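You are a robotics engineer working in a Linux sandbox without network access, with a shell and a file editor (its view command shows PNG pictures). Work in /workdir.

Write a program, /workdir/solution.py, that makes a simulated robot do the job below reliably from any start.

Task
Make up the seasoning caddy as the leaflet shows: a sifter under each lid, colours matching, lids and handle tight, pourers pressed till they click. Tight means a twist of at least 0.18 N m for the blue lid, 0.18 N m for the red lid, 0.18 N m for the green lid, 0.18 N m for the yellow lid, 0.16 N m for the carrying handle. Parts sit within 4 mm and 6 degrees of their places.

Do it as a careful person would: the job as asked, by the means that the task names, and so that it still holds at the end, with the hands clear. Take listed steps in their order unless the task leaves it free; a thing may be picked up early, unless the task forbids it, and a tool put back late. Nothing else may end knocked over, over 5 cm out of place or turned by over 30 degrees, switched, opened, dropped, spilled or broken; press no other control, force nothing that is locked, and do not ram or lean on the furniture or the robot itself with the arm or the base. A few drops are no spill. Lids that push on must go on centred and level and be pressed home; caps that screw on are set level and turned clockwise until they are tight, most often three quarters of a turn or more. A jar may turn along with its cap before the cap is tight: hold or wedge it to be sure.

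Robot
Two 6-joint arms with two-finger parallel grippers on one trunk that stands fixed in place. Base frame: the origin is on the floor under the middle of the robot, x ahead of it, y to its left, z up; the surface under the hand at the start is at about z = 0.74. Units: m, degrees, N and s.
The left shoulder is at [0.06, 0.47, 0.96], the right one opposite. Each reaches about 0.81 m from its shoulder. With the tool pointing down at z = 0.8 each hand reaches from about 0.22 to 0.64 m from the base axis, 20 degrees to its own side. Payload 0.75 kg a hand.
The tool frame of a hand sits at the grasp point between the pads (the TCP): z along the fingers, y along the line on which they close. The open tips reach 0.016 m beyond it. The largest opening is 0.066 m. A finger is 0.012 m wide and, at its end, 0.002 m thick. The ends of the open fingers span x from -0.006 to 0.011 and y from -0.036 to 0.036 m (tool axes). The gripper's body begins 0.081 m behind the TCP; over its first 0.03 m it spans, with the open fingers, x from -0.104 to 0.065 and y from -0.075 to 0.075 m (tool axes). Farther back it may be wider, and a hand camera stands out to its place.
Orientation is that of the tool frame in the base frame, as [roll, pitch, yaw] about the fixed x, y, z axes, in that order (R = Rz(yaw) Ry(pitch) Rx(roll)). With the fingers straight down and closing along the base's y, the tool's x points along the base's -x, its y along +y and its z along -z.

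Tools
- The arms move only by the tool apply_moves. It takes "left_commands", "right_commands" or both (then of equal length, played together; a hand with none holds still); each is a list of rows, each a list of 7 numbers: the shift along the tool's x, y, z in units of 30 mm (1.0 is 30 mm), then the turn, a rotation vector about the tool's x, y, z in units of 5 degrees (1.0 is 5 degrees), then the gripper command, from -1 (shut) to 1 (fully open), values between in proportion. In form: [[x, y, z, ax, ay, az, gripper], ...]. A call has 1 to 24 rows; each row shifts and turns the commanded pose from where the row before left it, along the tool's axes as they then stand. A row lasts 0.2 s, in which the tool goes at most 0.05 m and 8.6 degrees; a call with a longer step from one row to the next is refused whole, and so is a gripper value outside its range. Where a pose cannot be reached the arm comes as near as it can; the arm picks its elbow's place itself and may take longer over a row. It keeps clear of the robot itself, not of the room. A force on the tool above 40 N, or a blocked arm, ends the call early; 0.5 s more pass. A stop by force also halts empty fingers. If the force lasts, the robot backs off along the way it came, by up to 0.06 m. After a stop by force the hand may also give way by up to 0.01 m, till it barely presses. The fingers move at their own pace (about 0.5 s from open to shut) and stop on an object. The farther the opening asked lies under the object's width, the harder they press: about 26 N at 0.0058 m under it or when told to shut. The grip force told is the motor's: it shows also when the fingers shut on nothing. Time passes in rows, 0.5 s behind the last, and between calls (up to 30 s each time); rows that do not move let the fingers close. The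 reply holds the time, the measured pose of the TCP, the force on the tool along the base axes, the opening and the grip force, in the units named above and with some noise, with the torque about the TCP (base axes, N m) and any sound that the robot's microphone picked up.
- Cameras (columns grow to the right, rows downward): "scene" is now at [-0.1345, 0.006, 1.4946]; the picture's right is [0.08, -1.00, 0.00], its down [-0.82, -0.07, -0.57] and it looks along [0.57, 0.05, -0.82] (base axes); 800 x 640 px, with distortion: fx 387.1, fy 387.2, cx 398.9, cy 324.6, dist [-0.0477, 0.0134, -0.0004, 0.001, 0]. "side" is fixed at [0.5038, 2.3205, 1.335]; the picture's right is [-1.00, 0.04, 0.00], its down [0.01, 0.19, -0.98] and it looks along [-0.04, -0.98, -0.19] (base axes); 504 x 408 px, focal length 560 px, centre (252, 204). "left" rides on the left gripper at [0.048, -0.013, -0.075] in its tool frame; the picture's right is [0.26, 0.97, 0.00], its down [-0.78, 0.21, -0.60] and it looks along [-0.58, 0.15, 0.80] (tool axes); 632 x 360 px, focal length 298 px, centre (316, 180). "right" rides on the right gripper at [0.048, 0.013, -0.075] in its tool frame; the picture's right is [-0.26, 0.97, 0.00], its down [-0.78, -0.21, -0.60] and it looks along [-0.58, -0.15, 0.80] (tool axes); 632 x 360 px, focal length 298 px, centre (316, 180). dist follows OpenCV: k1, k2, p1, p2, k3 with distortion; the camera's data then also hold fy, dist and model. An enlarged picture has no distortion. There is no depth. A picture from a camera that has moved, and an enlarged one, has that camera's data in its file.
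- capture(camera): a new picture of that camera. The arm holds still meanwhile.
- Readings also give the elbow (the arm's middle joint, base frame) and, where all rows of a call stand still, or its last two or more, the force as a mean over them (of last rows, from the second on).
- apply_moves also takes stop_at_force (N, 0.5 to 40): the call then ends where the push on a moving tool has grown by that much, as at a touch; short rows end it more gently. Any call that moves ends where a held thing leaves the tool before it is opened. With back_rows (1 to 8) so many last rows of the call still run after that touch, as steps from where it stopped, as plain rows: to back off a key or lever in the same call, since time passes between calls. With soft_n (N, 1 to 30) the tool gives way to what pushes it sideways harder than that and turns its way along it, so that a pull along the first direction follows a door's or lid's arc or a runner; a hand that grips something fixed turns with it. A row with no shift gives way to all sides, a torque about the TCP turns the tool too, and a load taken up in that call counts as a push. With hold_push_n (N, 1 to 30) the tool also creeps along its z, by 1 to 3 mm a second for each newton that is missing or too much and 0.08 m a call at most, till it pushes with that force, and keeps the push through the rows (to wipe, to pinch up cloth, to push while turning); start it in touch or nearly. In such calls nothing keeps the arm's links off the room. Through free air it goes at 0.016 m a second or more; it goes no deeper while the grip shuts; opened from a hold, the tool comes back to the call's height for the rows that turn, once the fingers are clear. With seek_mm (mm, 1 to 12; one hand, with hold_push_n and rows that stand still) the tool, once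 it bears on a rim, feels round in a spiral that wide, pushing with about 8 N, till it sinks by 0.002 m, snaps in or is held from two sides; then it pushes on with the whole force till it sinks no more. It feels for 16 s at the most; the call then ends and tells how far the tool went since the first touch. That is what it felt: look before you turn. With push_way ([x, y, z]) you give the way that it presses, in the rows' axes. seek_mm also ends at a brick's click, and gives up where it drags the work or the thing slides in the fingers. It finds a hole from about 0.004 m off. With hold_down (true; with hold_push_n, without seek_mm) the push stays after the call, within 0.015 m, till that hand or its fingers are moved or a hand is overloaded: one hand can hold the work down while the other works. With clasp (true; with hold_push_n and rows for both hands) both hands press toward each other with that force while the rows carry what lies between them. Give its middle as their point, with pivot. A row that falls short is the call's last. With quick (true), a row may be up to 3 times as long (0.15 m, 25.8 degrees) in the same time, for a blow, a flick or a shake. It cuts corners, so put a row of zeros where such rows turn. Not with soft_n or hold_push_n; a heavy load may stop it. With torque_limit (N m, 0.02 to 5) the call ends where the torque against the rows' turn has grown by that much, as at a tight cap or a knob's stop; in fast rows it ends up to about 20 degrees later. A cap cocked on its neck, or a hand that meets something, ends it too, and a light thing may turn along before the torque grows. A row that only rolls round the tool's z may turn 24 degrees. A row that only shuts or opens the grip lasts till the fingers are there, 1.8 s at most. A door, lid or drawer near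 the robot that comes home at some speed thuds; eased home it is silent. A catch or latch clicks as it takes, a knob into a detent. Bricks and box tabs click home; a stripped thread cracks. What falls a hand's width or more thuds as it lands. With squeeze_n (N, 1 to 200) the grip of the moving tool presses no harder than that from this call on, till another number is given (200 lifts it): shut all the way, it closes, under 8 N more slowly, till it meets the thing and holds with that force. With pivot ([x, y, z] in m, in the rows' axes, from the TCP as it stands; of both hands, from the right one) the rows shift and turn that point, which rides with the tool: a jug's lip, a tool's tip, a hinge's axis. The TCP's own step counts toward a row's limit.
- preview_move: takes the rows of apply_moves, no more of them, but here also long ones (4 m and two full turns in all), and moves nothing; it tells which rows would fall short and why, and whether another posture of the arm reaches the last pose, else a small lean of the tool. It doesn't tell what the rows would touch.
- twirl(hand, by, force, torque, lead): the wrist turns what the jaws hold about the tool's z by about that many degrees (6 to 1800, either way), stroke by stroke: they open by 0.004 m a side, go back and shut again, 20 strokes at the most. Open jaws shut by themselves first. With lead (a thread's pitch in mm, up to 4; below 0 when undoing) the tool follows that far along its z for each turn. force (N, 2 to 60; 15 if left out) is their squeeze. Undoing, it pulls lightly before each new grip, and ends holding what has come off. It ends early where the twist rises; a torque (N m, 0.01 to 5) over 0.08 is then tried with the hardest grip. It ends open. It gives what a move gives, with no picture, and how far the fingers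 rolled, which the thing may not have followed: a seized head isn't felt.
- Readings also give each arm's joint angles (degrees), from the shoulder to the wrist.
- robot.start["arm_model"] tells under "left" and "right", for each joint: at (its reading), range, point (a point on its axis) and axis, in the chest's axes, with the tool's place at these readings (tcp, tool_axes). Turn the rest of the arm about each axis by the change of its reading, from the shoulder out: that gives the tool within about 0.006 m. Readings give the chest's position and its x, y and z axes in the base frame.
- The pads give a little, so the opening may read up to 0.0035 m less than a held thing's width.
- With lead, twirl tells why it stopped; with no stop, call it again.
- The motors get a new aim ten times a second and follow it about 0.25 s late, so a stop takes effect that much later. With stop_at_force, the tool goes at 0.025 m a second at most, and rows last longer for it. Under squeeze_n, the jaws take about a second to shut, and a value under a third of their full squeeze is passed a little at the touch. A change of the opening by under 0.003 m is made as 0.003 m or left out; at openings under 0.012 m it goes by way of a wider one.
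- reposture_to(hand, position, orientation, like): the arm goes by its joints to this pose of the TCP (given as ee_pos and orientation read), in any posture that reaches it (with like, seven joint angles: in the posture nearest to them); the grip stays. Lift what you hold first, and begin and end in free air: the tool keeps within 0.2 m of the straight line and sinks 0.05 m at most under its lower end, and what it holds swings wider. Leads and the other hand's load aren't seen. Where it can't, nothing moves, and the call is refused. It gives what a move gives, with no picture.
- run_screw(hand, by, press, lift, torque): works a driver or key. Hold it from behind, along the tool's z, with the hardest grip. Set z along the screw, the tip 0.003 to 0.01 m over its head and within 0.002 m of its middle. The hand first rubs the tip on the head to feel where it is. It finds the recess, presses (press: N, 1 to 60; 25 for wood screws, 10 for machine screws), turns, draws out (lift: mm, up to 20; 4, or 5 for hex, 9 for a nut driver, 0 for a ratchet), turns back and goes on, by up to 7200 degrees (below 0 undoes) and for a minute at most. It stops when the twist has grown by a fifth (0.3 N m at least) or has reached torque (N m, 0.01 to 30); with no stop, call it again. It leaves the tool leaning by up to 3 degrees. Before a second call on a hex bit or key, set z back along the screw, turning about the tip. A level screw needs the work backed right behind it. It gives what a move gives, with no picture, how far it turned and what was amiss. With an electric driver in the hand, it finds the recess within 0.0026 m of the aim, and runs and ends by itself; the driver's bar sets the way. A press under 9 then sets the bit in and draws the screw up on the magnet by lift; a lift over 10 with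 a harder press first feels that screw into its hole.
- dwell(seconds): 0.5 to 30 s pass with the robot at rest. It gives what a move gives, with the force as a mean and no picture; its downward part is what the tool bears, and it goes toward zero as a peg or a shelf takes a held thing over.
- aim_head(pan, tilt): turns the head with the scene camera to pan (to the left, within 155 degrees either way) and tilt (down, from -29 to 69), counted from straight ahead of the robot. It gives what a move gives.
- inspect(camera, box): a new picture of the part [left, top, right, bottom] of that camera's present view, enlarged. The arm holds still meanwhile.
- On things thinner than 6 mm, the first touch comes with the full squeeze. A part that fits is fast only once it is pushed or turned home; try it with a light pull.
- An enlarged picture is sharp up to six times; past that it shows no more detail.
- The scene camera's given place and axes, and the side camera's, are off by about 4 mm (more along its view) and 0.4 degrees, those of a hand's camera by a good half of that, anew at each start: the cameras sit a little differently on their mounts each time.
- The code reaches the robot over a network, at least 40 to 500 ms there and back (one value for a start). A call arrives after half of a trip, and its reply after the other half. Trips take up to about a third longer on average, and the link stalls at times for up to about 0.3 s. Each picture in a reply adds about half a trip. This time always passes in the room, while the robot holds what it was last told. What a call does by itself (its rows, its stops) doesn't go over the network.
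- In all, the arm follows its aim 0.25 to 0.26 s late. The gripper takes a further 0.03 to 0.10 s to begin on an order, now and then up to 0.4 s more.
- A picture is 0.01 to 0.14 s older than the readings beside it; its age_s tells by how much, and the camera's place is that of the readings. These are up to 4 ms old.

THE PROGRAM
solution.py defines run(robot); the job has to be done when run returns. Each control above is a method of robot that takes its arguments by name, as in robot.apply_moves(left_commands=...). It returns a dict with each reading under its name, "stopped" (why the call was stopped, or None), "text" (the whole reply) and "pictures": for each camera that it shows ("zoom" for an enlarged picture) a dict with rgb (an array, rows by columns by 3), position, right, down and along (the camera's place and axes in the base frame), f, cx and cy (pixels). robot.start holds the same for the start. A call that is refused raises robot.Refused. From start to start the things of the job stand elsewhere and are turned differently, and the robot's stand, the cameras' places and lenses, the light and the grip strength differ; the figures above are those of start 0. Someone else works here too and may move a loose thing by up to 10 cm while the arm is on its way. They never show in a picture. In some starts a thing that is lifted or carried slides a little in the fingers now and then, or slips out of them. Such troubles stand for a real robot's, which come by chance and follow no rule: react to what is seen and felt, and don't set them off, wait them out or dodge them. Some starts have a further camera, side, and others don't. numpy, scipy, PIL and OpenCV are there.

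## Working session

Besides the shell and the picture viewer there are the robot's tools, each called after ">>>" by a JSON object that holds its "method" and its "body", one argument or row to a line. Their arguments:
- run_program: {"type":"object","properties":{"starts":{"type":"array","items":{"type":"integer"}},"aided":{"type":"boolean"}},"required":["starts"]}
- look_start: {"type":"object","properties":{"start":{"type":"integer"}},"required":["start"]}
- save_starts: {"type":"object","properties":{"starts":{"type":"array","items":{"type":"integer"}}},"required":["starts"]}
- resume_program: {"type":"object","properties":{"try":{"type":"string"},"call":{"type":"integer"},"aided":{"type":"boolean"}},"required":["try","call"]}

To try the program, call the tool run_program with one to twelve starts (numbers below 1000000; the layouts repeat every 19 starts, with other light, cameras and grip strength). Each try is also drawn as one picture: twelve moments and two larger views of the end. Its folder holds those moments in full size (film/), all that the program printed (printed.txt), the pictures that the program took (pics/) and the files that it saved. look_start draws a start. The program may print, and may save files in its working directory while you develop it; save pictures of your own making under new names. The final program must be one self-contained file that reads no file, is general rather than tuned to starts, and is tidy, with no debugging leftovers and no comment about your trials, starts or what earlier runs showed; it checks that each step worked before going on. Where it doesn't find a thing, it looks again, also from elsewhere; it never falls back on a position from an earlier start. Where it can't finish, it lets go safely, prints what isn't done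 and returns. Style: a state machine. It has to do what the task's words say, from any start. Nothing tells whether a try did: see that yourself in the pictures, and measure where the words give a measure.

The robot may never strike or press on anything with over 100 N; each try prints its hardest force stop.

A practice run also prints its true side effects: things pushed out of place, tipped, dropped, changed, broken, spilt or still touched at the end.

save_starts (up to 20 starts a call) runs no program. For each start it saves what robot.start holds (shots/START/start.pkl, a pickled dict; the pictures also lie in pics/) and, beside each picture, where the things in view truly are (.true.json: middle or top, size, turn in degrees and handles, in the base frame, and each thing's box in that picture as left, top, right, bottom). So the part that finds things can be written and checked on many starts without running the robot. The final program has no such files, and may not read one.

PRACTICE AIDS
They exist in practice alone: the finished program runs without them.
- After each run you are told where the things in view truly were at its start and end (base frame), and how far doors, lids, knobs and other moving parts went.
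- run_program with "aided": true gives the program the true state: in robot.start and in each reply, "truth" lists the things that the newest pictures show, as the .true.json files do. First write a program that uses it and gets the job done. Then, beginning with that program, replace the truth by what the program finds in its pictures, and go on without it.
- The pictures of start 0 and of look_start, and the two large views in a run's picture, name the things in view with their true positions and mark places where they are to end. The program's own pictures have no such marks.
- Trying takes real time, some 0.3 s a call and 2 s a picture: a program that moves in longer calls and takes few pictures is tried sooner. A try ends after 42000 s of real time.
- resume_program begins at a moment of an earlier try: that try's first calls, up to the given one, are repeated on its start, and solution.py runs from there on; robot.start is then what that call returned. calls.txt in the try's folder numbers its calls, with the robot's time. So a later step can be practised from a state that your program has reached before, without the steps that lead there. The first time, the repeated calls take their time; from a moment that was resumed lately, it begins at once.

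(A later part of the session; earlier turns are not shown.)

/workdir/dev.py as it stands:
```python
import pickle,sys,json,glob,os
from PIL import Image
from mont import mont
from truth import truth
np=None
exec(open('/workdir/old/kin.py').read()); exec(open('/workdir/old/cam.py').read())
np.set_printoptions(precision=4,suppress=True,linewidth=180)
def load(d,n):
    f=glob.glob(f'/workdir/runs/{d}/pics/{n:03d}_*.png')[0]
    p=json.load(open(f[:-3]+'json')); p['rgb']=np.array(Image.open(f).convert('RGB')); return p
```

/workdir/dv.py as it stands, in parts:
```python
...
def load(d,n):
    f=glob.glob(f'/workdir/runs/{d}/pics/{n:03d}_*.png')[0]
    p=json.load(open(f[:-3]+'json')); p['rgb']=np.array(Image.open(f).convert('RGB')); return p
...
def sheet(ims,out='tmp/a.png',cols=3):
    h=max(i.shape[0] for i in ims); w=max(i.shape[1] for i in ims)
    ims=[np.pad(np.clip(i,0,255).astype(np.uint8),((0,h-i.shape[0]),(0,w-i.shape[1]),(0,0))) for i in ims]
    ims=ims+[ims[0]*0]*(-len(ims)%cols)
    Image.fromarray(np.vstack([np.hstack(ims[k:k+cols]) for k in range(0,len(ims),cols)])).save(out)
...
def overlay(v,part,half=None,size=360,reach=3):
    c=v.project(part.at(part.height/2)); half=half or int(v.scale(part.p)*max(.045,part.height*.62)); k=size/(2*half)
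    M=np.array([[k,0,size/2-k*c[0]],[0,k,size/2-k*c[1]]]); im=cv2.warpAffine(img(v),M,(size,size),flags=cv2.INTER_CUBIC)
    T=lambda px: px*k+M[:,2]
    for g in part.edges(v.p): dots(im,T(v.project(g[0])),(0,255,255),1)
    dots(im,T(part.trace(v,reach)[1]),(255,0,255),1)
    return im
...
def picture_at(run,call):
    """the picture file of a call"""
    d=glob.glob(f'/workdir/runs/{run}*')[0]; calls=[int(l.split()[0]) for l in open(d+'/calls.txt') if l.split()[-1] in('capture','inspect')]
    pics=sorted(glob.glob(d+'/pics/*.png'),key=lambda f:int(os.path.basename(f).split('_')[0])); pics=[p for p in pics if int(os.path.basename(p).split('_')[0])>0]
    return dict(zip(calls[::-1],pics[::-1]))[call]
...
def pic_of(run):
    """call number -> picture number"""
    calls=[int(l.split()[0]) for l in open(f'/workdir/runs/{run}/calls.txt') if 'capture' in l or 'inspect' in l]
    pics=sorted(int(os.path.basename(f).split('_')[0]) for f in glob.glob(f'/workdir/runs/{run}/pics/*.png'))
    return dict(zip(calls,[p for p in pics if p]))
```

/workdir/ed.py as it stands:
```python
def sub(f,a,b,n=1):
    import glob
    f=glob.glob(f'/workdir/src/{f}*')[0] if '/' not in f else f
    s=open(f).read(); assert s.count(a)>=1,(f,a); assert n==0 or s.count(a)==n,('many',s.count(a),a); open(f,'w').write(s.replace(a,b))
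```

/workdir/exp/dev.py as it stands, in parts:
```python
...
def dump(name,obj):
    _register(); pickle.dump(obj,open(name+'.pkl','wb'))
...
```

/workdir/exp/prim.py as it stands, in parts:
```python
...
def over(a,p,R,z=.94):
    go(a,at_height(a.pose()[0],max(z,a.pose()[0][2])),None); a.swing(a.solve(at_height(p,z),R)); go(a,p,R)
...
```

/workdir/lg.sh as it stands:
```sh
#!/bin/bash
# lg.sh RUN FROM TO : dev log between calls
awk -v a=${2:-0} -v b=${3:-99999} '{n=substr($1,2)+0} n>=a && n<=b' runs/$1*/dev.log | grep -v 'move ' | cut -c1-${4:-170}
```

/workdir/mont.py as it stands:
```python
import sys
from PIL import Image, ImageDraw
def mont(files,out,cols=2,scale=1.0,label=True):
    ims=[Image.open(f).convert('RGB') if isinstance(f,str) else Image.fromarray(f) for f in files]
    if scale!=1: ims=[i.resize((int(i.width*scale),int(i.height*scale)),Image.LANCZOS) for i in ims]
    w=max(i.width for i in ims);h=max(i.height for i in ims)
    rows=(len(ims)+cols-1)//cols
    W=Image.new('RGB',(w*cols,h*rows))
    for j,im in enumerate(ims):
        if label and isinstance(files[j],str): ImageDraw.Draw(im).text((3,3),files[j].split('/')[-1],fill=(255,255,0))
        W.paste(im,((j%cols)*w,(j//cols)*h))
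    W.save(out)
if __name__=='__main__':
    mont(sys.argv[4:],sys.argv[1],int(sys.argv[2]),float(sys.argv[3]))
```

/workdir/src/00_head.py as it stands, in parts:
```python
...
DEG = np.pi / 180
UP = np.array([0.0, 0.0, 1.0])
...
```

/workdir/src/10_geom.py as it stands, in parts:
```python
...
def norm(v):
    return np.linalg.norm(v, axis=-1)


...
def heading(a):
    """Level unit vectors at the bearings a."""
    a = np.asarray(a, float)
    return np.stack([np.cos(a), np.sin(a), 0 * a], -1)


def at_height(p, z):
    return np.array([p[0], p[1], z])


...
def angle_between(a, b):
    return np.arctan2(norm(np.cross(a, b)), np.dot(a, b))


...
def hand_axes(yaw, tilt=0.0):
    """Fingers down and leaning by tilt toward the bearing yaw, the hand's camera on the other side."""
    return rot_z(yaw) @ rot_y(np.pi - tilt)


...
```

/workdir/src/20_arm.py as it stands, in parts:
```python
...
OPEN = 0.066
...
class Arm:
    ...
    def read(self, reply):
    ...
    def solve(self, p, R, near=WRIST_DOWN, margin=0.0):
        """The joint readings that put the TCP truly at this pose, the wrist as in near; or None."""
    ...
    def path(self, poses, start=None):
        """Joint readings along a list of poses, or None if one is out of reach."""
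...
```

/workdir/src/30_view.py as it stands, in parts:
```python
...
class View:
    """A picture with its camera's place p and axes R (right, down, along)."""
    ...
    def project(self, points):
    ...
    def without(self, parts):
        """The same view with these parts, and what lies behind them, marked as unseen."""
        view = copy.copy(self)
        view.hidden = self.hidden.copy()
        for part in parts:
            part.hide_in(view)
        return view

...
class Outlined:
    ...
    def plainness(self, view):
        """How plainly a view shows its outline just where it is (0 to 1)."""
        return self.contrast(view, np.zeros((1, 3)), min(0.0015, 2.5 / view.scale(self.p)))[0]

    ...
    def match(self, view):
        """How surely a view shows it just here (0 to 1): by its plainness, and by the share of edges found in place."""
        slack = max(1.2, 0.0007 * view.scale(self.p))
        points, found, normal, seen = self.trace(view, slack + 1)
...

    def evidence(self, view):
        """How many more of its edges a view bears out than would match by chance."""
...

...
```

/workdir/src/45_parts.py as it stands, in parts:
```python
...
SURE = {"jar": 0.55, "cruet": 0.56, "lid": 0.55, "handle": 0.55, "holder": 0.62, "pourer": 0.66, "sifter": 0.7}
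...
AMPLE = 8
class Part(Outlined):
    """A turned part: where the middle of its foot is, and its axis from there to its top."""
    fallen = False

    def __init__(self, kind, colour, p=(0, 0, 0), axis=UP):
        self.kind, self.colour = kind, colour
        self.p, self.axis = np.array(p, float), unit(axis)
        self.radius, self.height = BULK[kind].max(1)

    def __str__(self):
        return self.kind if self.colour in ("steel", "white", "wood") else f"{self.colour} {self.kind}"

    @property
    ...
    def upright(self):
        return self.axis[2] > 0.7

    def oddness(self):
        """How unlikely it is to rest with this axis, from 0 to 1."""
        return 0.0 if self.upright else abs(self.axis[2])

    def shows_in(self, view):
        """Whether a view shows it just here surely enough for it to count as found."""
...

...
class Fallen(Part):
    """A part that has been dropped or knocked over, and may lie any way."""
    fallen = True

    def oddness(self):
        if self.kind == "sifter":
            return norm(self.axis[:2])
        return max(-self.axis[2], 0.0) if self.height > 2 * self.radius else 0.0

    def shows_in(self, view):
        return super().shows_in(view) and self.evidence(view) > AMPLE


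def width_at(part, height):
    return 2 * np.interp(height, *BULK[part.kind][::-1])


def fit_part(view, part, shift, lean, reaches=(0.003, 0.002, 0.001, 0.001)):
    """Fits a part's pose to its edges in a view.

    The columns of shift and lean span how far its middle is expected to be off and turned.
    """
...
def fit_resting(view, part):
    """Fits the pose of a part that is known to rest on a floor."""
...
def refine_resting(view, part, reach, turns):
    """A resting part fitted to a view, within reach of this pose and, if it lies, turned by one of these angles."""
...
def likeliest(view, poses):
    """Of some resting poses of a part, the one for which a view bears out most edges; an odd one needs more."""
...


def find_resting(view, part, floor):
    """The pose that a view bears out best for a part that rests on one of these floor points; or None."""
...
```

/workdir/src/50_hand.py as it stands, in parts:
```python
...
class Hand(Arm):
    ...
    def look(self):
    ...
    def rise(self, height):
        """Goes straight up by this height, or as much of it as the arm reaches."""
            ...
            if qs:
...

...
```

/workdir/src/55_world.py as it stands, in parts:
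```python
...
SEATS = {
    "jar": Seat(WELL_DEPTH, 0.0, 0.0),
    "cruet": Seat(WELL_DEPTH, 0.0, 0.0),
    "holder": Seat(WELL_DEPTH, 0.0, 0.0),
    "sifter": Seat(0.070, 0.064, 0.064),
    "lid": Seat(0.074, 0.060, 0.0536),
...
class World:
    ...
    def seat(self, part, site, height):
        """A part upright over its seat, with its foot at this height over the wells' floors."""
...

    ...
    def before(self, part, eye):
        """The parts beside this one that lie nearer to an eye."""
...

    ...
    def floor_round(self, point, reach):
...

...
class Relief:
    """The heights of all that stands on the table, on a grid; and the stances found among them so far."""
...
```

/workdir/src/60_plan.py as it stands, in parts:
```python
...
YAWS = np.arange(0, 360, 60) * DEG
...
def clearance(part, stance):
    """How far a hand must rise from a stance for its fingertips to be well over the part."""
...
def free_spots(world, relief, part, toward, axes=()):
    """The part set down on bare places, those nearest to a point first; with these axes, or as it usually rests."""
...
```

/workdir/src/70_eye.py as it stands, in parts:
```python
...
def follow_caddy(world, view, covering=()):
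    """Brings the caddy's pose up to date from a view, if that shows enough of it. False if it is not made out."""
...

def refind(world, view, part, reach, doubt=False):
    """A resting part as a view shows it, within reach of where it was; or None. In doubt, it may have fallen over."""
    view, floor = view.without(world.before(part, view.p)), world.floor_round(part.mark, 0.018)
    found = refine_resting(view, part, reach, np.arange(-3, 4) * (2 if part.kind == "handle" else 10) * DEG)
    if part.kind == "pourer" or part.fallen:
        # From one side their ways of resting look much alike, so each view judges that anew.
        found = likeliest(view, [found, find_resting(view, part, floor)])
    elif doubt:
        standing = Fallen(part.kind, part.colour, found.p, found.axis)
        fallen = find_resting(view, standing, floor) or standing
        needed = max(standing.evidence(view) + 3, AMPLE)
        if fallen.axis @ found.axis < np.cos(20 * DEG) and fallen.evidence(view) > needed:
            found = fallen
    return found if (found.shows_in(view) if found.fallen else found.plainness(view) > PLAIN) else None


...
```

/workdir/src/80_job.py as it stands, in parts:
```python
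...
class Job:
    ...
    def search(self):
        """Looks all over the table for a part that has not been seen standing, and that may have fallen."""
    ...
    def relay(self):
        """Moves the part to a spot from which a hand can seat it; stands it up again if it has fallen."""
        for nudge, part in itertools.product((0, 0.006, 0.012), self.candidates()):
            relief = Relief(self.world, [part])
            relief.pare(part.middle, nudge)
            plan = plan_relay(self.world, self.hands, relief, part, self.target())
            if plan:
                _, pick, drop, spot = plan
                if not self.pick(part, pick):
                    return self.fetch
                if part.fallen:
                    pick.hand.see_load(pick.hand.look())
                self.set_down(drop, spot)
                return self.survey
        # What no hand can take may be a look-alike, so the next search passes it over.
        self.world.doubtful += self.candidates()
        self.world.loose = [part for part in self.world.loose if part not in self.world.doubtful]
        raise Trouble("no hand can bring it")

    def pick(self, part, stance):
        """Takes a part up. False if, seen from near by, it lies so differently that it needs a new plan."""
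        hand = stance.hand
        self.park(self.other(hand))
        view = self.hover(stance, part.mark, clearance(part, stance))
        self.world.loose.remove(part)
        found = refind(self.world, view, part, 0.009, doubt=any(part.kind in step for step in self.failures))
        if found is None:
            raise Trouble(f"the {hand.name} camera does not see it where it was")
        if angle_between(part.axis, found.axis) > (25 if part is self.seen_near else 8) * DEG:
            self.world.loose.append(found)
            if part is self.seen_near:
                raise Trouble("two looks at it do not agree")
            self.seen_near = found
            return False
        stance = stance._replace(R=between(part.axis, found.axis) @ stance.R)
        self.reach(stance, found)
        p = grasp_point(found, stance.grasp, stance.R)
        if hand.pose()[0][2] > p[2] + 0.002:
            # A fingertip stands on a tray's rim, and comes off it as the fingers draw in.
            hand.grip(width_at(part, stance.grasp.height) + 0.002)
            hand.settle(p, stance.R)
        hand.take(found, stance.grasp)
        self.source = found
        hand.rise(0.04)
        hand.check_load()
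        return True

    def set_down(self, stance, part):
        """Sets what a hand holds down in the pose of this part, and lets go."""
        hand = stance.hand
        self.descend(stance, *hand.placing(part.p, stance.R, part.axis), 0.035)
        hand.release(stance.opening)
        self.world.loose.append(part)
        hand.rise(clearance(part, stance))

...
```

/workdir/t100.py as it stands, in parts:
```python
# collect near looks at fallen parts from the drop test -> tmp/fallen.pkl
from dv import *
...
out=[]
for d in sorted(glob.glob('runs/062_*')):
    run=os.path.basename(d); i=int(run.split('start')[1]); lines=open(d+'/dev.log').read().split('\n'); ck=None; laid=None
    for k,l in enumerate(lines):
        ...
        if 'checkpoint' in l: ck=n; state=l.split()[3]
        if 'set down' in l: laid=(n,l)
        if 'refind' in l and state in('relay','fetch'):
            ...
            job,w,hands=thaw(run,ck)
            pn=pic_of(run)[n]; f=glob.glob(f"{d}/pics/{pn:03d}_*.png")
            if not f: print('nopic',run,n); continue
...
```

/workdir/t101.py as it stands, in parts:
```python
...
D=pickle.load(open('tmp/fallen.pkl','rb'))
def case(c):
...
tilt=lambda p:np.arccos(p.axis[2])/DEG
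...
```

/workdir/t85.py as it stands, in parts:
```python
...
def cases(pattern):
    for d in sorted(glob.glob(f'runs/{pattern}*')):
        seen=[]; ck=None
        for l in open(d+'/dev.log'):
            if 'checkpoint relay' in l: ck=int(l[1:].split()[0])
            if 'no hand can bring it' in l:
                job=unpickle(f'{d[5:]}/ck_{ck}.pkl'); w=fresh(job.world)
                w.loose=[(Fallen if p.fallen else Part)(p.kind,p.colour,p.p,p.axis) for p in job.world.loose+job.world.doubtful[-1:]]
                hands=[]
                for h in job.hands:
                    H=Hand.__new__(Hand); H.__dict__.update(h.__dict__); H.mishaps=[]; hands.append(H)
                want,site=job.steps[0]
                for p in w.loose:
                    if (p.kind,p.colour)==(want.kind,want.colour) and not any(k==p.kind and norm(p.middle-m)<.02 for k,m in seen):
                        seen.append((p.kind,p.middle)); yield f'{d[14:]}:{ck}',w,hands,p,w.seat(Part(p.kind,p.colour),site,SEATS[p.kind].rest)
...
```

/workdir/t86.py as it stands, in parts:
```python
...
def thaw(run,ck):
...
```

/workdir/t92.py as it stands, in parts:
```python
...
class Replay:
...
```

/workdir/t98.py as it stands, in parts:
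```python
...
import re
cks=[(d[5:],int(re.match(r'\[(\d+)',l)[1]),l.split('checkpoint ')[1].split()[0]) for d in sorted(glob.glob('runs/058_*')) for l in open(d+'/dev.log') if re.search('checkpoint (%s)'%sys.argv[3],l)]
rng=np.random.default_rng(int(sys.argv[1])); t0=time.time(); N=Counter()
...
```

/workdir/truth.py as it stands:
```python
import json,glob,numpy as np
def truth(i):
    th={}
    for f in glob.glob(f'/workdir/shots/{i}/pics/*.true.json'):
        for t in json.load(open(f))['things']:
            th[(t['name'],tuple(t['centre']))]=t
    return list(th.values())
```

View /workdir/tmp/a.png

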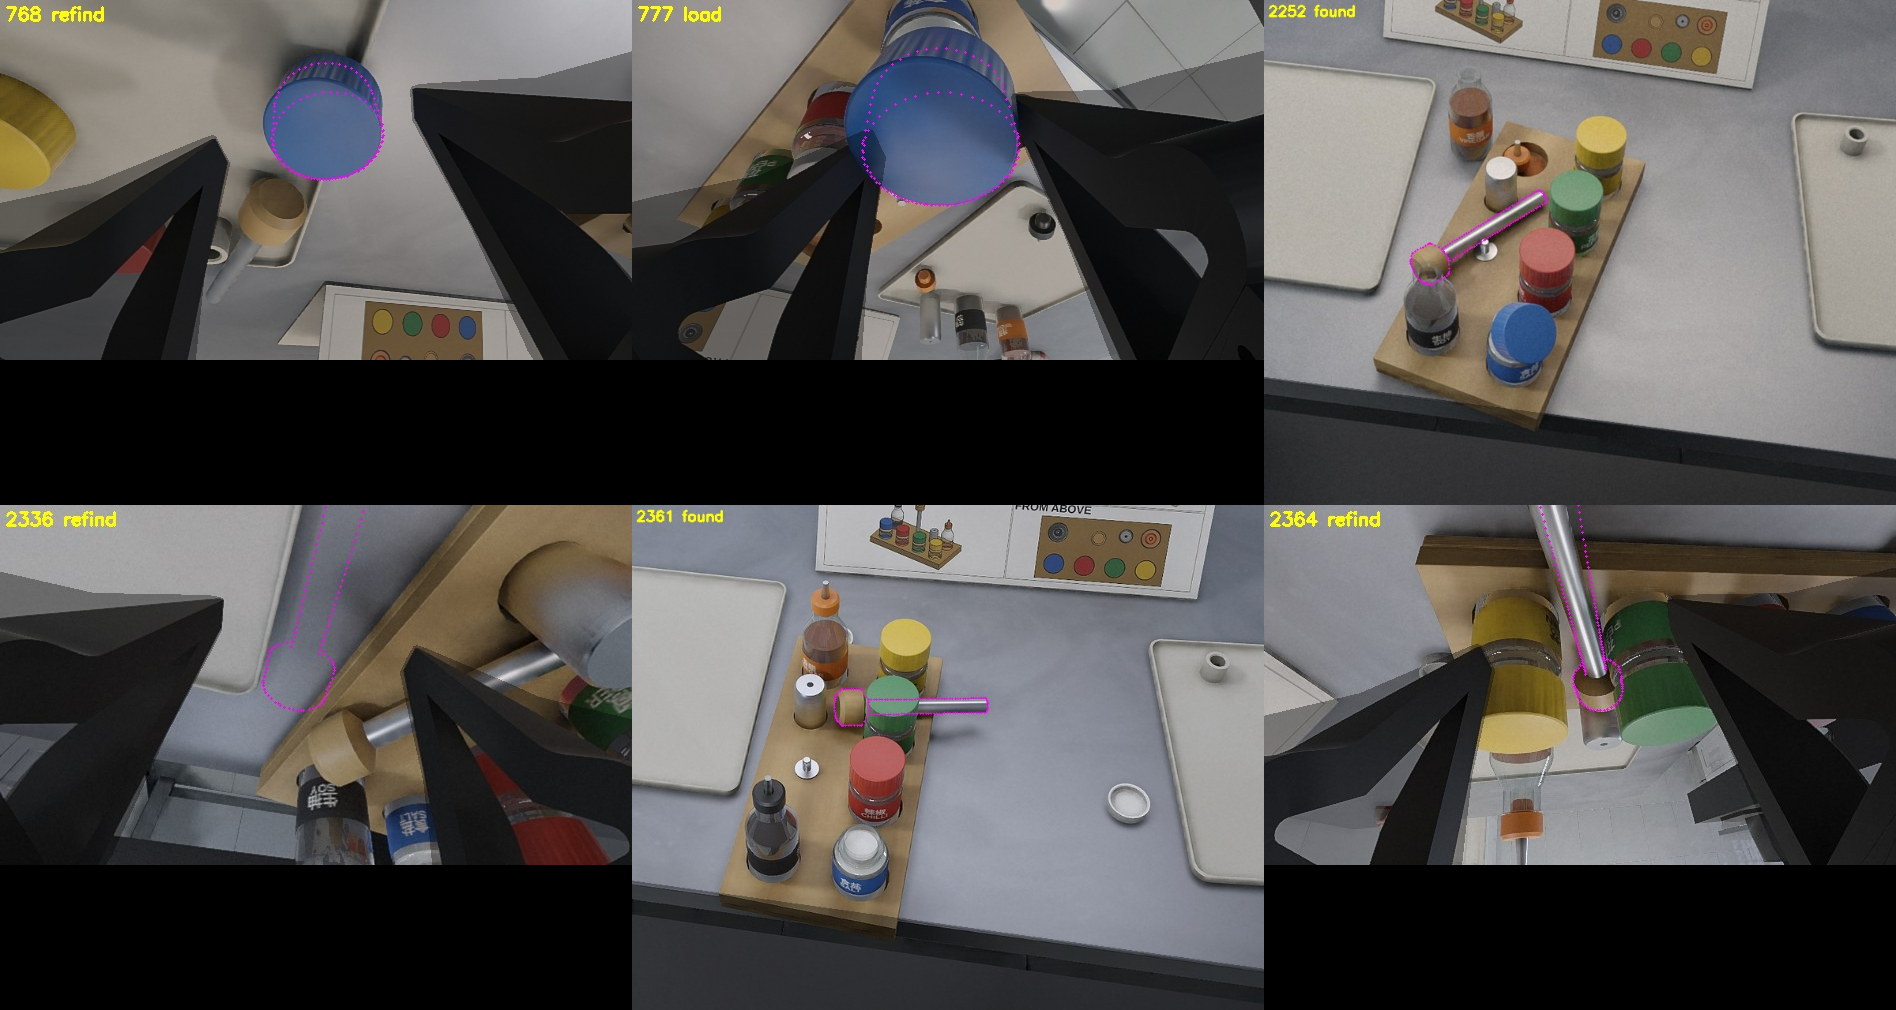

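```bash
cd /workdir && cat ed.py && cat > e1.py <<'E'
from ed import sub
sub('45','''    """A turned part: where the middle of its foot is, and its axis from there to its top."""
    fallen = False
''','''    """A turned part: where the middle of its foot is, and its axis from there to its top."""
    # Whether it has to be stood up again, and whether it may lie any way.
    fallen = tumbled = False
''')
sub('45','''    """A part that has been dropped or knocked over, and may lie any way."""
    fallen = True
''','''    """A part that has been dropped or knocked over."""
    fallen = tumbled = True
''')
sub('45','''        return super().shows_in(view) and self.evidence(view) > AMPLE

''','''        return super().shows_in(view) and self.evidence(view) > AMPLE


class Laid(Part):
    """A fallen part that a hand has laid down, and that most likely still lies so."""
    fallen = True

    def oddness(self):
        return -1.5

''')
sub('45','"""How unlikely it is to rest with this axis, from 0 to 1."""','"""How unlikely it is to rest with this axis, up to 1."""')
sub('45','''    if part.fallen:
        return fit_part(view, part, 0.005''','''    if part.tumbled:
        return fit_part(view, part, 0.005''')
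sub('45','''    if part.fallen:
        fits.append(fit_resting(view, fits[0].pointing''','''    if part.tumbled:
        fits.append(fit_resting(view, fits[0].pointing''')
sub('70','''        found = likeliest(view, [found, find_resting(view, part, floor)])
    elif doubt:
''','''        anew = Fallen(part.kind, part.colour) if part.fallen else part
        found = likeliest(view, [found, find_resting(view, anew, floor)])
    elif doubt:
''')
sub('70','found.shows_in(view) if found.fallen else','found.shows_in(view) if found.tumbled else')
sub('80','''        self.world.loose.append(part)
        hand.rise(clearance(part, stance))''','''        self.world.loose.append(Laid(part.kind, part.colour, part.p, part.axis) if part.fallen else part)
        hand.rise(clearance(part, stance))''')
E
PYTHONPATH=. python3 e1.py
cat > t103.py <<'E'
# scene + near looks after a hand laid a fallen part, with the Laid prior
from t101 import *
import re
from t92 import Replay
for d in sorted(glob.glob('runs/062_*')):
    run=os.path.basename(d); i=int(run.split('start')[1]); lines=open(d+'/dev.log').read().split('\n'); ck=None
    for k,l in enumerate(lines):
        m=re.match(r'\[(\d+) ',l)
        if not m: continue
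        n=int(m[1])
        if 'checkpoint relay' in l: ck=n
        if 'set down' in l and 'lying' in l:
            job,w,hands=thaw(run,ck); name=re.search(r'set down (.*?) lying',l)[1]; P=np.array(re.search(r'\[([-\d. ]+)\]$',l)[1].split(),float)*1e-3
            spot=None
            for part in [p for p in w.loose if str(p)==name and p.fallen]:
                for s in free_spots(w,Relief(w,[part]),part,P,[*heading(YAWS),-UP]):
                    if norm(s.p-P)<2e-4: spot=s; break
                    if norm(s.p-P)>.2: break
                if spot: w.loose.remove(part); break
            if not spot: print(run,n,name,'no spot'); continue
            laid=Laid(spot.kind,spot.colour,spot.p,spot.axis); then=lines[k+1].split('then')[-1]
            nxt=[c for c in D if c['run']==run and 0<c['n']-n<30 and c['part'][0]==spot.kind][:1]
            s=lambda p,v:'None' if p is None else '%s t%3.0f d%3.0f off%3.0f p%.2f e%4.0f'%(type(p).__name__[0],tilt(p),angle_between(p.axis,laid.axis)/DEG,1e3*norm(p.middle-laid.middle),p.plainness(v),p.evidence(v))
            out=[]
            # scene views of the next survey
            calls=[int(x.split()[0]) for x in open(d+'/calls.txt') if 'inspect' in x and n<int(x.split()[0])<n+20]
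            vs=[View(load(run,pic_of(run)[c]),job.eye.pose,job.eye.gain) for c in calls]
            if vs:
                v=min(vs,key=lambda v:norm(v.project(laid.middle)-v.size/2)); f=refind(w,v,laid,.006); out.append(s(f,v))
            for c in nxt:
                _,v,_=case(c)
                if np.all(np.abs(v.project(laid.middle)-[316,180])<[280,160]): out.append(s(refind(w,v,f or laid,.009),v)+' #%d'%D.index(c))
            print(run[9:],n,name,then[-12:],'|',' | '.join(out),flush=True)
E
python3 t103.py
```

```text
def sub(f,a,b,n=1):
    import glob
    f=glob.glob(f'/workdir/src/{f}*')[0] if '/' not in f else f
    s=open(f).read(); assert s.count(a)>=1,(f,a); assert n==0 or s.count(a)==n,('many',s.count(a),a); open(f,'w').write(s.replace(a,b))
1 527 sifter  tilt 180/90 | F t173 d 85 off 22 p0.91 e  34 | F t179 d 89 off 29 p1.00 e  49 #6
1 588 sifter ] tilt 90/90 | L t 90 d  1 off  2 p0.74 e  26 | L t 90 d  1 off  2 p0.58 e  10 #9
1 635 sifter 5] tilt 0/90 | F t  0 d 90 off 19 p0.93 e  38 | F t  0 d 90 off 21 p0.87 e  35 #12
10 527 sifter ] tilt 90/90 | L t 90 d  1 off  3 p0.77 e  24 | L t 90 d  1 off  2 p0.84 e  15 #21
10 575 sifter ] tilt 90/90 | L t 90 d  0 off  1 p0.84 e  28 | L t 90 d  1 off  3 p0.82 e  28 #24
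10 1109 red lid ] tilt 90/90 | F t 89 d  1 off 21 p0.78 e  34 | F t 89 d  1 off 21 p0.97 e  25 #40
10 1245 green lid ] tilt 90/90 | L t 91 d  1 off 12 p0.74 e  33 | L t 90 d  0 off 11 p0.85 e  21 #43
10 1891 holder ] tilt 90/90 | L t 91 d  1 off  5 p0.84 e  21 | L t 90 d  1 off  6 p0.92 e  24 #58
13 229 red jar ] tilt 90/90 | L t 91 d  1 off  3 p0.73 e  28 | L t 89 d  1 off  2 p0.60 e  23 #71
13 667 sifter ] tilt 90/90 | L t 91 d  2 off  7 p0.70 e  11 | L t 88 d  3 off  7 p0.70 e  14 #75
13 1431 red lid   | L t 91 d  1 off  2 p0.74 e  36 | L t 89 d  1 off  2 p0.92 e  25 #81
13 1680 yellow lid   | L t 90 d  1 off  4 p0.78 e  34 | L t 89 d  2 off  5 p0.89 e  24 #91
13 1809 black cruet ] tilt 90/90 | L t 88 d  2 off  2 p0.70 e  26 | L t 88 d  2 off  2 p0.71 e  29 #93
13 1902 orange cruet ] tilt 90/90 | L t 90 d  0 off  2 p0.78 e  44 | L t 89 d  1 off  1 p0.77 e  35 #95
062_start13 2219 holder no spot
062_start13 2267 holder no spot
16 341 yellow jar ] tilt 90/90 | L t 91 d  1 off  1 p0.80 e  47 | L t 89 d  1 off  2 p0.81 e  42 #107
16 708 red lid   | F t 90 d  0 off 31 p0.80 e  36 | F t 90 d  0 off 32 p0.80 e  37 #109
16 914 sifter   | F t179 d 89 off 23 p0.83 e  32 | F t179 d 89 off 27 p0.85 e  32 #111
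16 944 sifter   | L t 91 d  1 off  9 p0.60 e  15
16 966 sifter ] tilt 90/90 | L t 88 d  2 off  6 p0.63 e   6
16 1805 holder ] tilt 90/90 | L t 88 d  3 off  2 p0.90 e  23 | L t 90 d  1 off  3 p0.77 e  14 #121
2 233 blue jar ] tilt 90/90 | L t 91 d  1 off  4 p0.79 e  35 | L t 89 d  1 off  3 p0.80 e  42 #133
2 1192 green lid ] tilt 90/90 | F t 91 d  1 off 25 p0.73 e  36 | F t 89 d  1 off 25 p0.94 e  25 #137
6 268 red jar ] tilt 90/90 | L t 89 d  2 off  8 p0.64 e  18 | L t 89 d  1 off  9 p0.67 e  26 #150
6 715 sifter   | L t 91 d  1 off  4 p0.92 e  12 | L t 94 d  6 off  3 p0.55 e   3 #154
6 973 blue lid   | F t  2 d 91 off 32 p0.76 e  30 | F t  1 d 91 off 38 p0.72 e  25 #164
6 1027 blue lid   | L t 90 d  1 off 18 p0.94 e  23 | L t 89 d  1 off 18 p0.98 e  27 #166
6 1109 sifter   | L t 91 d  1 off  3 p0.64 e  18 | L t 90 d  1 off  3 p0.50 e  -0 #170
```

```bash
cd /workdir && sed -e "s/if not cands or not(any.*continue/if not cands or not t or any(p.fallen for p in cands): continue/" -e "s/fallen.pkl/upright.pkl/" t100.py > t104.py && python3 t104.py && cat > t105.py <<'E'
import t101
from t101 import *
D=pickle.load(open('tmp/upright.pkl','rb'))
rows=[]
for j,c in enumerate(D):
    w,v,part=case(c); v=v.without(w.before(part,v.p)); floor=w.floor_round(part.mark,.018)
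    found=refine_resting(v,part,.009,[0]); st=Fallen(part.kind,part.colour,found.p,found.axis); f=find_resting(v,st,floor) or st
    free=fit_resting(v,st)
    rows.append((j,c['run'][9:],c['n'],part.kind,c['tilt'],found.match(v),st.evidence(v),tilt(f),f.evidence(v),tilt(free),free.evidence(v)))
    r=rows[-1]
    if 3<r[4]<30 or r[4]<=3 and (r[5]<SURE[part.kind] or r[7]>7 and r[8]>r[6]): print('%d %s %d %s true %.0f m%.2f e%.0f | rival t%.0f e%.0f | free t%.0f e%.0f'%r,flush=True)
print(len(rows),sum(r[4]<=3 for r in rows)); pickle.dump(rows,open('tmp/rows.pkl','wb'))
E
time timeout 570 python3 t105.py
```

```text
142
120 2 768 lid true 13 m0.47 e-9 | rival t13 e28 | free t13 e27
142 128
real	7m57.603s
user	7m55.412s
sys	0m0.524s
```

```bash
cd /workdir && cat > e2.py <<'E'
from ed import sub
sub('70','''def refind(world, view, part, reach, doubt=False):
    """A resting part as a view shows it, within reach of where it was; or None. In doubt, it may have fallen over."""
''','''def refind(world, view, part, reach, doubt=0.0):
    """A resting part as a view shows it, within reach of where it was; or None.

    Where it matches less well than doubt, it is asked whether it has fallen over or leans on something.
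    """
''')
sub('70','    elif doubt:\n','    elif found.match(view) < doubt:\n')
sub('70','np.cos(20 * DEG) and fallen','np.cos(8 * DEG) and fallen')
sub('80','''        found = refind(self.world, view, part, 0.009, doubt=any(part.kind in step for step in self.failures))
        if found is None:
''','''        doubt = 1.0 if any(part.kind in step for step in self.failures) else SURE[part.kind]
        found = refind(self.world, view, part, 0.009, doubt)
        if found is None:
            self.world.doubtful += [part] if self.shaken else []
''')
E
PYTHONPATH=. python3 e2.py
cat > t106.py <<'E'
# looks at a seat that showed no part: what does a search for a cocked part find there?
from t101 import *
import re
from t92 import Replay
ims=[]
for d in sorted(glob.glob('runs/062_*')+glob.glob('runs/058_*')):
    run=os.path.basename(d); i=int(run.split('start')[1]); lines=open(d+'/dev.log').read().split('\n'); ck=None
    for k,l in enumerate(lines):
        m=re.match(r'\[(\d+) ',l)
        if not m: continue
        n=int(m[1])
        if 'checkpoint' in l: ck=n
        if re.search(r'seated .* None',l):
            job,w,hands=thaw(run,ck); part,site=job.steps[0]; name=re.search(r'seated (.*?) [lr]-?\d',l)[1]
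            if str(part)!=name: continue
            part=Part(part.kind,part.colour); pn=pic_of(run)[n]; f=glob.glob(f"{d}/pics/{pn:03d}_*.png")
            side=f[0].split('_')[-1][:-4]; H=[h for h in hands if h.name==side][0]; H.held=None
            r=Replay(run,i%19); r.q=[pn]; H.robot=r; H.width=OPEN; H.q=H.solve(np.array([.42,-.2*H.side,.86]),hand_axes(0)); v=H.look()
            follow_caddy(w,v); top=w.seat(part,site,SEATS[part.kind].rest); v=v.without(w.before(top,v.p))
            if part.kind in ('jar','cruet','holder','handle'): continue
            floor=at_height(w.floor_round(top.p,.015),top.p[2]); f=find_resting(v,Fallen(part.kind,part.colour),floor)
            ok=f and f.shows_in(v)
            print(run,n,name,f and 't%.0f m%.2f e%.0f off %s'%(tilt(f),f.match(v),f.evidence(v),np.round(1e3*(f.middle-top.middle))),'FOUND' if ok else '',flush=True)
            if ok: im=overlay(v,f); cv2.putText(im,'%s %d'%(run[9:],n),(5,25),0,.8,(255,255,0),2); ims.append(im); sheet(ims,cols=5)
E
timeout 570 python3 t106.py; grep -n -A4 "def at_height" src/10*
```

```text
44:def at_height(p, z):
45-    return np.array([p[0], p[1], z])
46-
47-
48-def between(a, b):Traceback (most recent call last):
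  File "/workdir/t106.py", line 21, in <module>
    floor=at_height(w.floor_round(top.p,.015),top.p[2]); f=find_resting(v,Fallen(part.kind,part.colour),floor)
  File "/workdir/src/10_geom.py", line 45, in at_height
    return np.array([p[0], p[1], z])
           ~~~~~~~~^^^^^^^^^^^^^^^^^
ValueError: setting an array element with a sequence. The requested array has an inhomogeneous shape after 1 dimensions. The detected shape was (3,) + inhomogeneous part.
```

```bash
cd /workdir && sed -i 's/floor=at_height(w.floor_round(top.p,.015),top.p\[2\])/floor=w.floor_round(top.p,.015); floor[:,2]=top.p[2]/' t106.py && timeout 570 python3 t106.py
```

```text
062_start1 871 green lid t48 m0.23 e-22 off [ 14. -22.  10.] 
062_start1 877 green lid t2 m0.28 e-30 off [-13. -15.  -1.] 
062_start1 883 green lid t106 m0.36 e-20 off [-16. -12.  17.] 
062_start10 781 blue lid t91 m0.45 e-7 off [ 1. 16. 12.] 
062_start10 787 blue lid t116 m0.42 e-21 off [ 8. -5.  5.] 
062_start10 790 blue lid t86 m0.41 e-9 off [-0. 13. 12.] 
062_start10 1202 green lid t132 m0.45 e-16 off [-13.   4.  10.] 
062_start10 1208 green lid t23 m0.20 e-37 off [-14.  -9.   8.] 
062_start10 1214 green lid t10 m0.45 e-12 off [-12.  13.  -1.] 
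062_start10 1338 yellow lid t175 m0.49 e-10 off [-14.   8.  -9.] 
062_start10 1344 yellow lid t16 m0.23 e-36 off [ 11. -18.   6.] 
062_start10 1346 yellow lid t95 m0.17 e-26 off [ 6. -9. 13.] 
062_start10 1668 black pourer t81 m0.55 e0 off [ 11. -15.   1.] 
062_start10 1673 black pourer t58 m0.39 e-5 off [  7. -11.  -3.] 
062_start10 1676 black pourer t44 m0.51 e-2 off [-23.  22.   4.] 
062_start10 1752 orange pourer t45 m0.44 e-5 off [-18.   1.   1.] 
062_start10 1754 orange pourer None 
062_start10 1760 orange pourer None 
062_start13 552 sifter t25 m0.64 e9 off [-7.  7.  1.] 
062_start13 558 sifter t140 m0.60 e6 off [ -3. -10.   3.] 
062_start13 560 sifter t140 m0.65 e13 off [-11.  -1.   3.] 
062_start13 1081 blue lid t171 m0.41 e-23 off [-12. -16.  -1.] 
062_start13 1087 blue lid None 
062_start13 1089 blue lid None 
062_start13 1392 red lid t177 m0.51 e-6 off [  3.  -1. -16.] 
062_start13 1398 red lid t178 m0.52 e-5 off [  3.   2. -15.] 
062_start13 1400 red lid t95 m0.36 e-22 off [ -8. -17.  12.] 
062_start13 2118 orange pourer None 
062_start13 2124 orange pourer t58 m0.35 e-7 off [-25. -22.  -7.] 
062_start13 2130 orange pourer None 
062_start16 571 sifter t161 m0.49 e-8 off [-13.   8.   0.] 
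062_start16 663 red lid t178 m0.44 e-17 off [  2.  -1. -14.] 
062_start16 669 red lid t3 m0.26 e-30 off [-11. -18.  -1.] 
062_start16 675 red lid t3 m0.38 e-20 off [-16.  17.   3.] 
062_start16 1392 black pourer t49 m0.45 e-4 off [  1. -22.  -2.] 
062_start16 1398 black pourer t79 m0.54 e-1 off [-20.  12.  -8.] 
062_start16 1400 black pourer t53 m0.41 e-9 off [-16.   6.  -3.] 
062_start16 1786 orange pourer t49 m0.31 e-14 off [-23.  11.  -2.] 
062_start2 800 blue lid t21 m0.83 e28 off [-10. -11.   4.] FOUND
062_start2 806 blue lid t44 m0.85 e32 off [-8. -9.  5.] FOUND
062_start2 808 blue lid t136 m0.93 e24 off [-7. -9.  4.] FOUND
062_start2 1891 orange pourer None 
062_start2 1893 orange pourer None 
062_start2 1899 orange pourer None 
062_start6 556 sifter t179 m0.86 e39 off [-5.  5. -7.] FOUND
062_start6 562 sifter t179 m0.78 e30 off [-2. -8. -6.] FOUND
062_start6 1322 red lid t134 m0.47 e-13 off [-9.  1.  0.] 
062_start6 1328 red lid t3 m0.34 e-23 off [ -2.  -3. -11.] 
062_start6 1330 red lid t92 m0.21 e-14 off [ -4. -16.  15.] 
062_start6 1928 orange pourer t48 m0.31 e-14 off [-23.  -3.   1.] 
062_start6 1930 orange pourer None 
062_start6 1936 orange pourer None 
```

View /workdir/tmp/a.png

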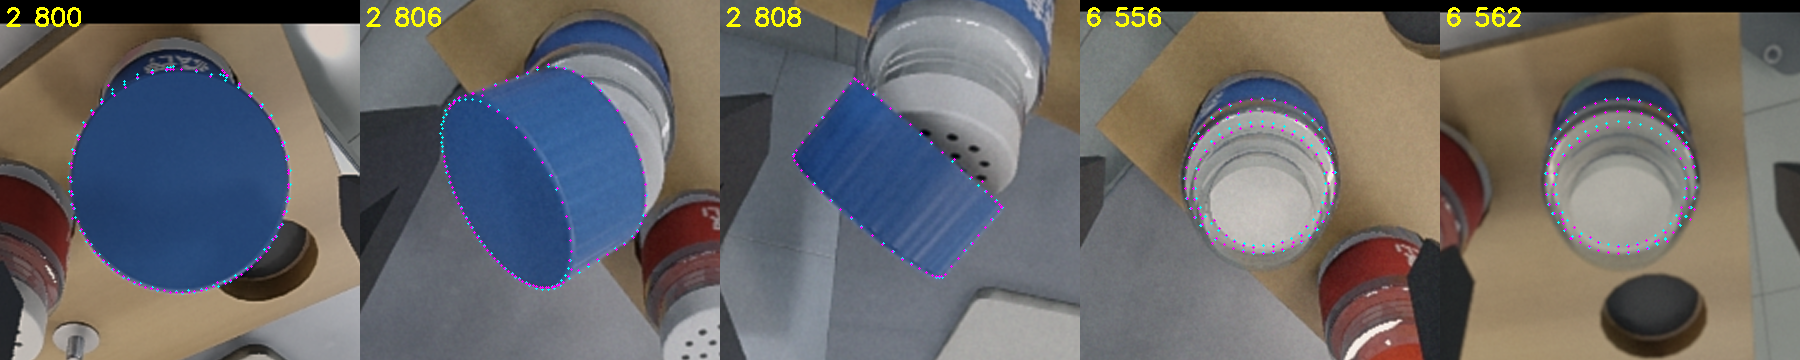

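```bash
cd /workdir && ./lg.sh 062_start6 535 600 150 | grep -v -E 'checkpoint|ease|caddy|stack' | head -24
```

```text
[540 1367s] DROP sifter row 19 of 20 foot [322.95  37.48 838.  ]
[542 1374s] TEXT ['heard: thud']
[543 1374s] TROUBLE place sifter on the blue jar dropped on purpose
[556 1400s]   seated sifter l0 None
[562 1419s]   seated sifter r0 None
[564 1423s]   seated sifter r0 [-0.74  1.16  0.03] [0.81 0.34] plain 0.47 
[564 1423s] DONE sifter on the blue jar failures 1
[572 1443s]   refind sifter [ 0.86 -0.28 -0.43] turn 0 plain 0.88 
[580 1454s] DROP sifter row 8 of 11 foot [425.97 -13.74 838.35]
[583 1459s] TROUBLE place sifter on the red jar dropped on purpose
[594 1475s]   found Part sifter [460.08 -29.35 744.98] match 0.81 ev 24 
```

```bash
cd /workdir && python3 - <<'E'
import re,glob,collections,numpy as np
P=collections.defaultdict(list)
for d in sorted(glob.glob('runs/05[5-8]_*')+glob.glob('runs/062_*')):
    try: L=open(d+'/dev.log').read().split('\n')
    except: continue
    for l in L:
        m=re.search(r'^\[(\d+) .*seated (.*?) [lr]-?\d+ \[.*plain (\S+)',l)
        if m: P[m[2].split()[-1]].append((float(m[3]),d[5:],m[1],m[2]))
for k,v in P.items():
    v.sort(); print(k,len(v),np.percentile([x[0] for x in v],[0,2,10,50]).round(2),[(a,b,c) for a,b,c,_ in v[:7]])
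E
```

```text
jar 214 [0.42 0.44 0.65 0.84] [(0.42, '057_start14', '375'), (0.43, '062_start16', '1076'), (0.43, '062_start16', '1111'), (0.44, '062_start13', '1590'), (0.44, '062_start16', '1008'), (0.45, '057_start7', '96'), (0.45, '062_start13', '1565')]
sifter 129 [0.42 0.46 0.57 0.98] [(0.42, '062_start16', '540'), (0.43, '062_start1', '503'), (0.44, '057_start18', '723'), (0.47, '057_start9', '522'), (0.47, '062_start6', '564'), (0.48, '062_start6', '1055'), (0.49, '057_start14', '733')]
lid 233 [0.42 0.64 0.7  0.77] [(0.42, '057_start7', '937'), (0.61, '058_start59', '394'), (0.63, '058_start59', '414'), (0.63, '058_start67', '719'), (0.63, '058_start69', '828'), (0.64, '058_start67', '755'), (0.65, '058_start59', '342')]
holder 17 [0.45 0.46 0.52 0.64] [(0.45, '057_start7', '1643'), (0.47, '062_start2', '2116'), (0.56, '062_start2', '2218'), (0.59, '062_start6', '2155'), (0.61, '058_start59', '1041'), (0.63, '057_start12', '1160'), (0.63, '062_start16', '2008')]
handle 28 [0.52 0.54 0.57 0.6 ] [(0.52, '057_start12', '1264'), (0.56, '057_start9', '1684'), (0.57, '057_start7', '1850'), (0.57, '058_start62', '1029'), (0.57, '062_start6', '2230'), (0.58, '058_start60', '1081'), (0.58, '058_start67', '1076')]
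cruet 53 [0.49 0.53 0.62 0.79] [(0.49, '062_start2', '1432'), (0.53, '062_start16', '1275'), (0.6, '062_start2', '1805'), (0.6, '062_start2', '1835'), (0.6, '062_start2', '1864'), (0.61, '062_start2', '1434'), (0.65, '057_start7', '1288')]
pourer 53 [0.43 0.46 0.61 0.77] [(0.43, '062_start16', '1788'), (0.46, '057_start18', '1465'), (0.55, '058_start62', '895'), (0.58, '062_start10', '1720'), (0.61, '057_start4', '1678'), (0.61, '058_start67', '833'), (0.62, '062_start13', '2086')]
```

```bash
cd /workdir && cat > t107.py <<'E'
import re,glob,collections,numpy as np,cv2
from dv import sheet,Image
P=collections.defaultdict(list)
for d in sorted(glob.glob('runs/05[5-8]_*')+glob.glob('runs/062_*')):
    try: L=open(d+'/dev.log').read().split('\n')
    except: continue
    for k,l in enumerate(L):
        m=re.search(r'^\[(\d+) .*seated (.*?) [lr]-?\d+ (\[.*) plain (\S+)(.*)',l)
        if m: P[m[2].split()[-1]].append((float(m[4]),d,int(m[1]),m[2],m[3],m[5],L[k+1].split('] ',1)[-1][:30]))
for kind,lim in (('sifter',.8),('jar',.56),('pourer',.56),('holder',.56),('cruet',.56),('lid',.56)):
    for x in sorted(P[kind]):
        if x[0]<lim: print(kind,x[0],x[1][5:],x[2],re.sub(' +',' ',x[4]),'T' if x[5].strip() else '-',x[6].strip())
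E
python3 t107.py
```

```text
sifter 0.42 062_start16 540 [ 1.26 -0.77 -2.69] [ 0.04 -0.06] - DONE sifter on the green jar f
sifter 0.43 062_start1 503 [-0.65 -0.56 0.01] [ 0.13 -0.27] - DONE sifter on the green jar f
sifter 0.44 057_start18 723 [ 1.71 1. -3.32] [0.76 0.1 ] - DONE sifter on the blue jar fa
sifter 0.47 057_start9 522 [ 1.47 -0.93 5.77] [-0.19 0.13] - seated sifter r0 None
sifter 0.47 062_start6 564 [-0.74 1.16 0.03] [0.81 0.34] - DONE sifter on the blue jar fa
sifter 0.48 062_start6 1055 [ 3.04 1.97 -4.23] [-0.19 -0. ] - seated sifter r0 None
sifter 0.49 057_start14 733 [1.69 0.22 3.28] [-0.13 1.75] - TROUBLE check sifter on the ye
sifter 0.49 062_start16 577 [-0.14 -1.5 0.71] [-1.67 0.04] - DONE sifter on the yellow jar
sifter 0.49 062_start16 819 [-0.07 -1.42 -8.55] [-0.36 0.47] - RECHECKED sifter on the green
sifter 0.52 062_start10 507 [ 0.04 -0.99 -1.96] [ 0.33 -0.51] - DONE sifter on the green jar f
sifter 0.53 062_start1 897 [-1.89 -0.69 3.36] [-0.14 0.43] - seated sifter l10 None
sifter 0.54 057_start9 1027 [ 0.03 -0.12 1.27] [-0.37 0.88] - DONE sifter on the green jar f
sifter 0.55 057_start9 696 [-0.03 0.78 0.89] [-0.43 0.59] - DONE sifter on the green jar f
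sifter 0.57 062_start10 1228 [ 0.85 0.06 -6.16] [ 0.32 -0.47] - RECHECKED sifter on the green
sifter 0.57 062_start16 883 [ 2.66 1.98 -2.73] [-0.01 0.17] - TROUBLE check sifter on the ye
sifter 0.63 062_start6 946 [ 0.73 -1.08 -9.51] [-0.26 0.31] - RECHECKED sifter on the blue j
sifter 0.69 057_start18 322 [ 0.11 0.25 -9.88] [0.11 0.06] - DONE sifter on the blue jar fa
jar 0.42 057_start14 375 [-0.81 -2.08 -5.82] [0.2 0.29] - DONE yellow jar failures 1
jar 0.43 062_start16 1076 [-0.32 -0.12 -0.08] [-0.05 0.09] T RECHECKED yellow jar failures
jar 0.43 062_start16 1111 [-0.48 0.01 0.19] [-0.04 0.05] T RECHECKED yellow jar failures
jar 0.44 062_start13 1590 [ 0.62 -1.36 0.52] [-0.02 0.19] - RECHECKED yellow jar failures
jar 0.44 062_start16 1008 [-0.41 0.21 3.29] [-0.03 -0.28] T seated yellow jar l40 [ 0.01
jar 0.45 057_start7 96 [-1.79 -2.25 -4.14] [0.19 0.52] T DONE blue jar failures 1
jar 0.45 062_start13 1565 [-0.04 -1.46 1.98] [-0.28 0.47] - RECHECKED yellow jar failures
jar 0.45 062_start16 896 [-0.5 0.2 0.39] [-0.2 -0.09] - RECHECKED yellow jar failures
jar 0.46 057_start18 1244 [ 0.62 -0.3 0.73] [-0.02 -0.02] - DONE yellow jar failures 1
jar 0.46 062_start10 1388 [-0.07 -0.85 0.12] [-0.02 -0.21] T RECHECKED yellow jar failures
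jar 0.46 062_start13 1640 [ 0.3 -1.42 1.16] [-0.17 0.19] - RECHECKED yellow jar failures
jar 0.46 062_start16 1046 [-0.36 -0.05 0.13] [-0.06 0.07] T RECHECKED yellow jar failures
jar 0.46 062_start16 1146 [-0.31 0.09 -0.31] [-0.06 0.02] T RECHECKED yellow jar failures
jar 0.47 057_start18 193 [ 0.5 -2.07 -4.48] [-0.25 -0.12] T DONE red jar failures 1
jar 0.48 057_start14 691 [-2.14 1.26 -4.31] [ 0.12 -0.16] - DONE yellow jar failures 1
jar 0.48 062_start13 1665 [ 0.16 -1.15 1.91] [-0.42 0.21] - RECHECKED yellow jar failures
jar 0.49 062_start13 1615 [ 0.32 -1.38 1.53] [-0.32 0.34] - RECHECKED yellow jar failures
jar 0.52 057_start4 1216 [-0.17 -1.01 -0.04] [-0.08 -0.01] T DONE yellow jar failures 1
jar 0.55 062_start6 1463 [ 0.97 -0.89 -0.06] [-0.24 0.13] - RECHECKED yellow jar failures
pourer 0.43 062_start16 1788 [-0.02 -0.12 -0.51] [ 0.03 -0.7 ] - checkpoint press orange pourer
pourer 0.46 057_start18 1465 [ 0.72 0.18 -0.9 ] [-0.61 -0.08] - checkpoint press black pourer
pourer 0.55 058_start62 895 [-0.27 0.16 -0.41] [0.21 0.49] - checkpoint press black pourer
holder 0.45 057_start7 1643 [0.66 1.54 8.23] [-0.72 -0.17] - seated holder l40 None
holder 0.47 062_start2 2116 [0.45 1.17 7.7 ] [-0.96 -0.07] T seated holder l40 None
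cruet 0.49 062_start2 1432 [-1.77 2.71 -6.17] [ 0.33 -0.19] - seated orange cruet l0 [ 1.5
cruet 0.53 062_start16 1275 [-1.82 2.91 -5.88] [ 0.28 -0.41] - seated orange cruet l30 None
lid 0.42 057_start7 937 [ 1.96 -0.97 -11.39] [-0.48 0.41] - checkpoint screw red lid 255MB
```

```bash
cd /workdir && cat > crops.py <<'E'
import sys,glob,cv2,numpy as np
from dv import sheet,Image
ims=[]
for a in sys.argv[1:]:
    run,n=a.split(':'); run=run.replace('_','_start'); f=sorted(glob.glob(f'runs/{run}/v_{int(n):04d}_*.jpg'))[0]; im=np.array(Image.open(f).convert('RGB'))
    m=(im[...,0]>200)&(im[...,2]>200)&(im[...,1]<110); ys,xs=np.nonzero(m); c=np.array([xs.mean(),ys.mean()]) if len(xs) else np.array([316,180]); half=max(90,np.ptp(xs)*.7,np.ptp(ys)*.7) if len(xs) else 180; k=150/half
    im=cv2.warpAffine(im,np.array([[k,0,150-k*c[0]],[0,k,150-k*c[1]]]),(300,300)); cv2.putText(im,a,(5,22),0,.7,(255,255,0),2); ims.append(im)
sheet(ims,cols=6)
E
python3 crops.py 062_16:540 062_1:503 062_16:577 062_10:507 057_9:1027 057_9:696 062_6:946 057_18:322 062_10:1228 062_16:819 057_14:375 057_7:96 057_18:193 057_14:691 062_16:1076 057_7:937 062_16:1788 057_18:1465
```

```text
(no output)
```

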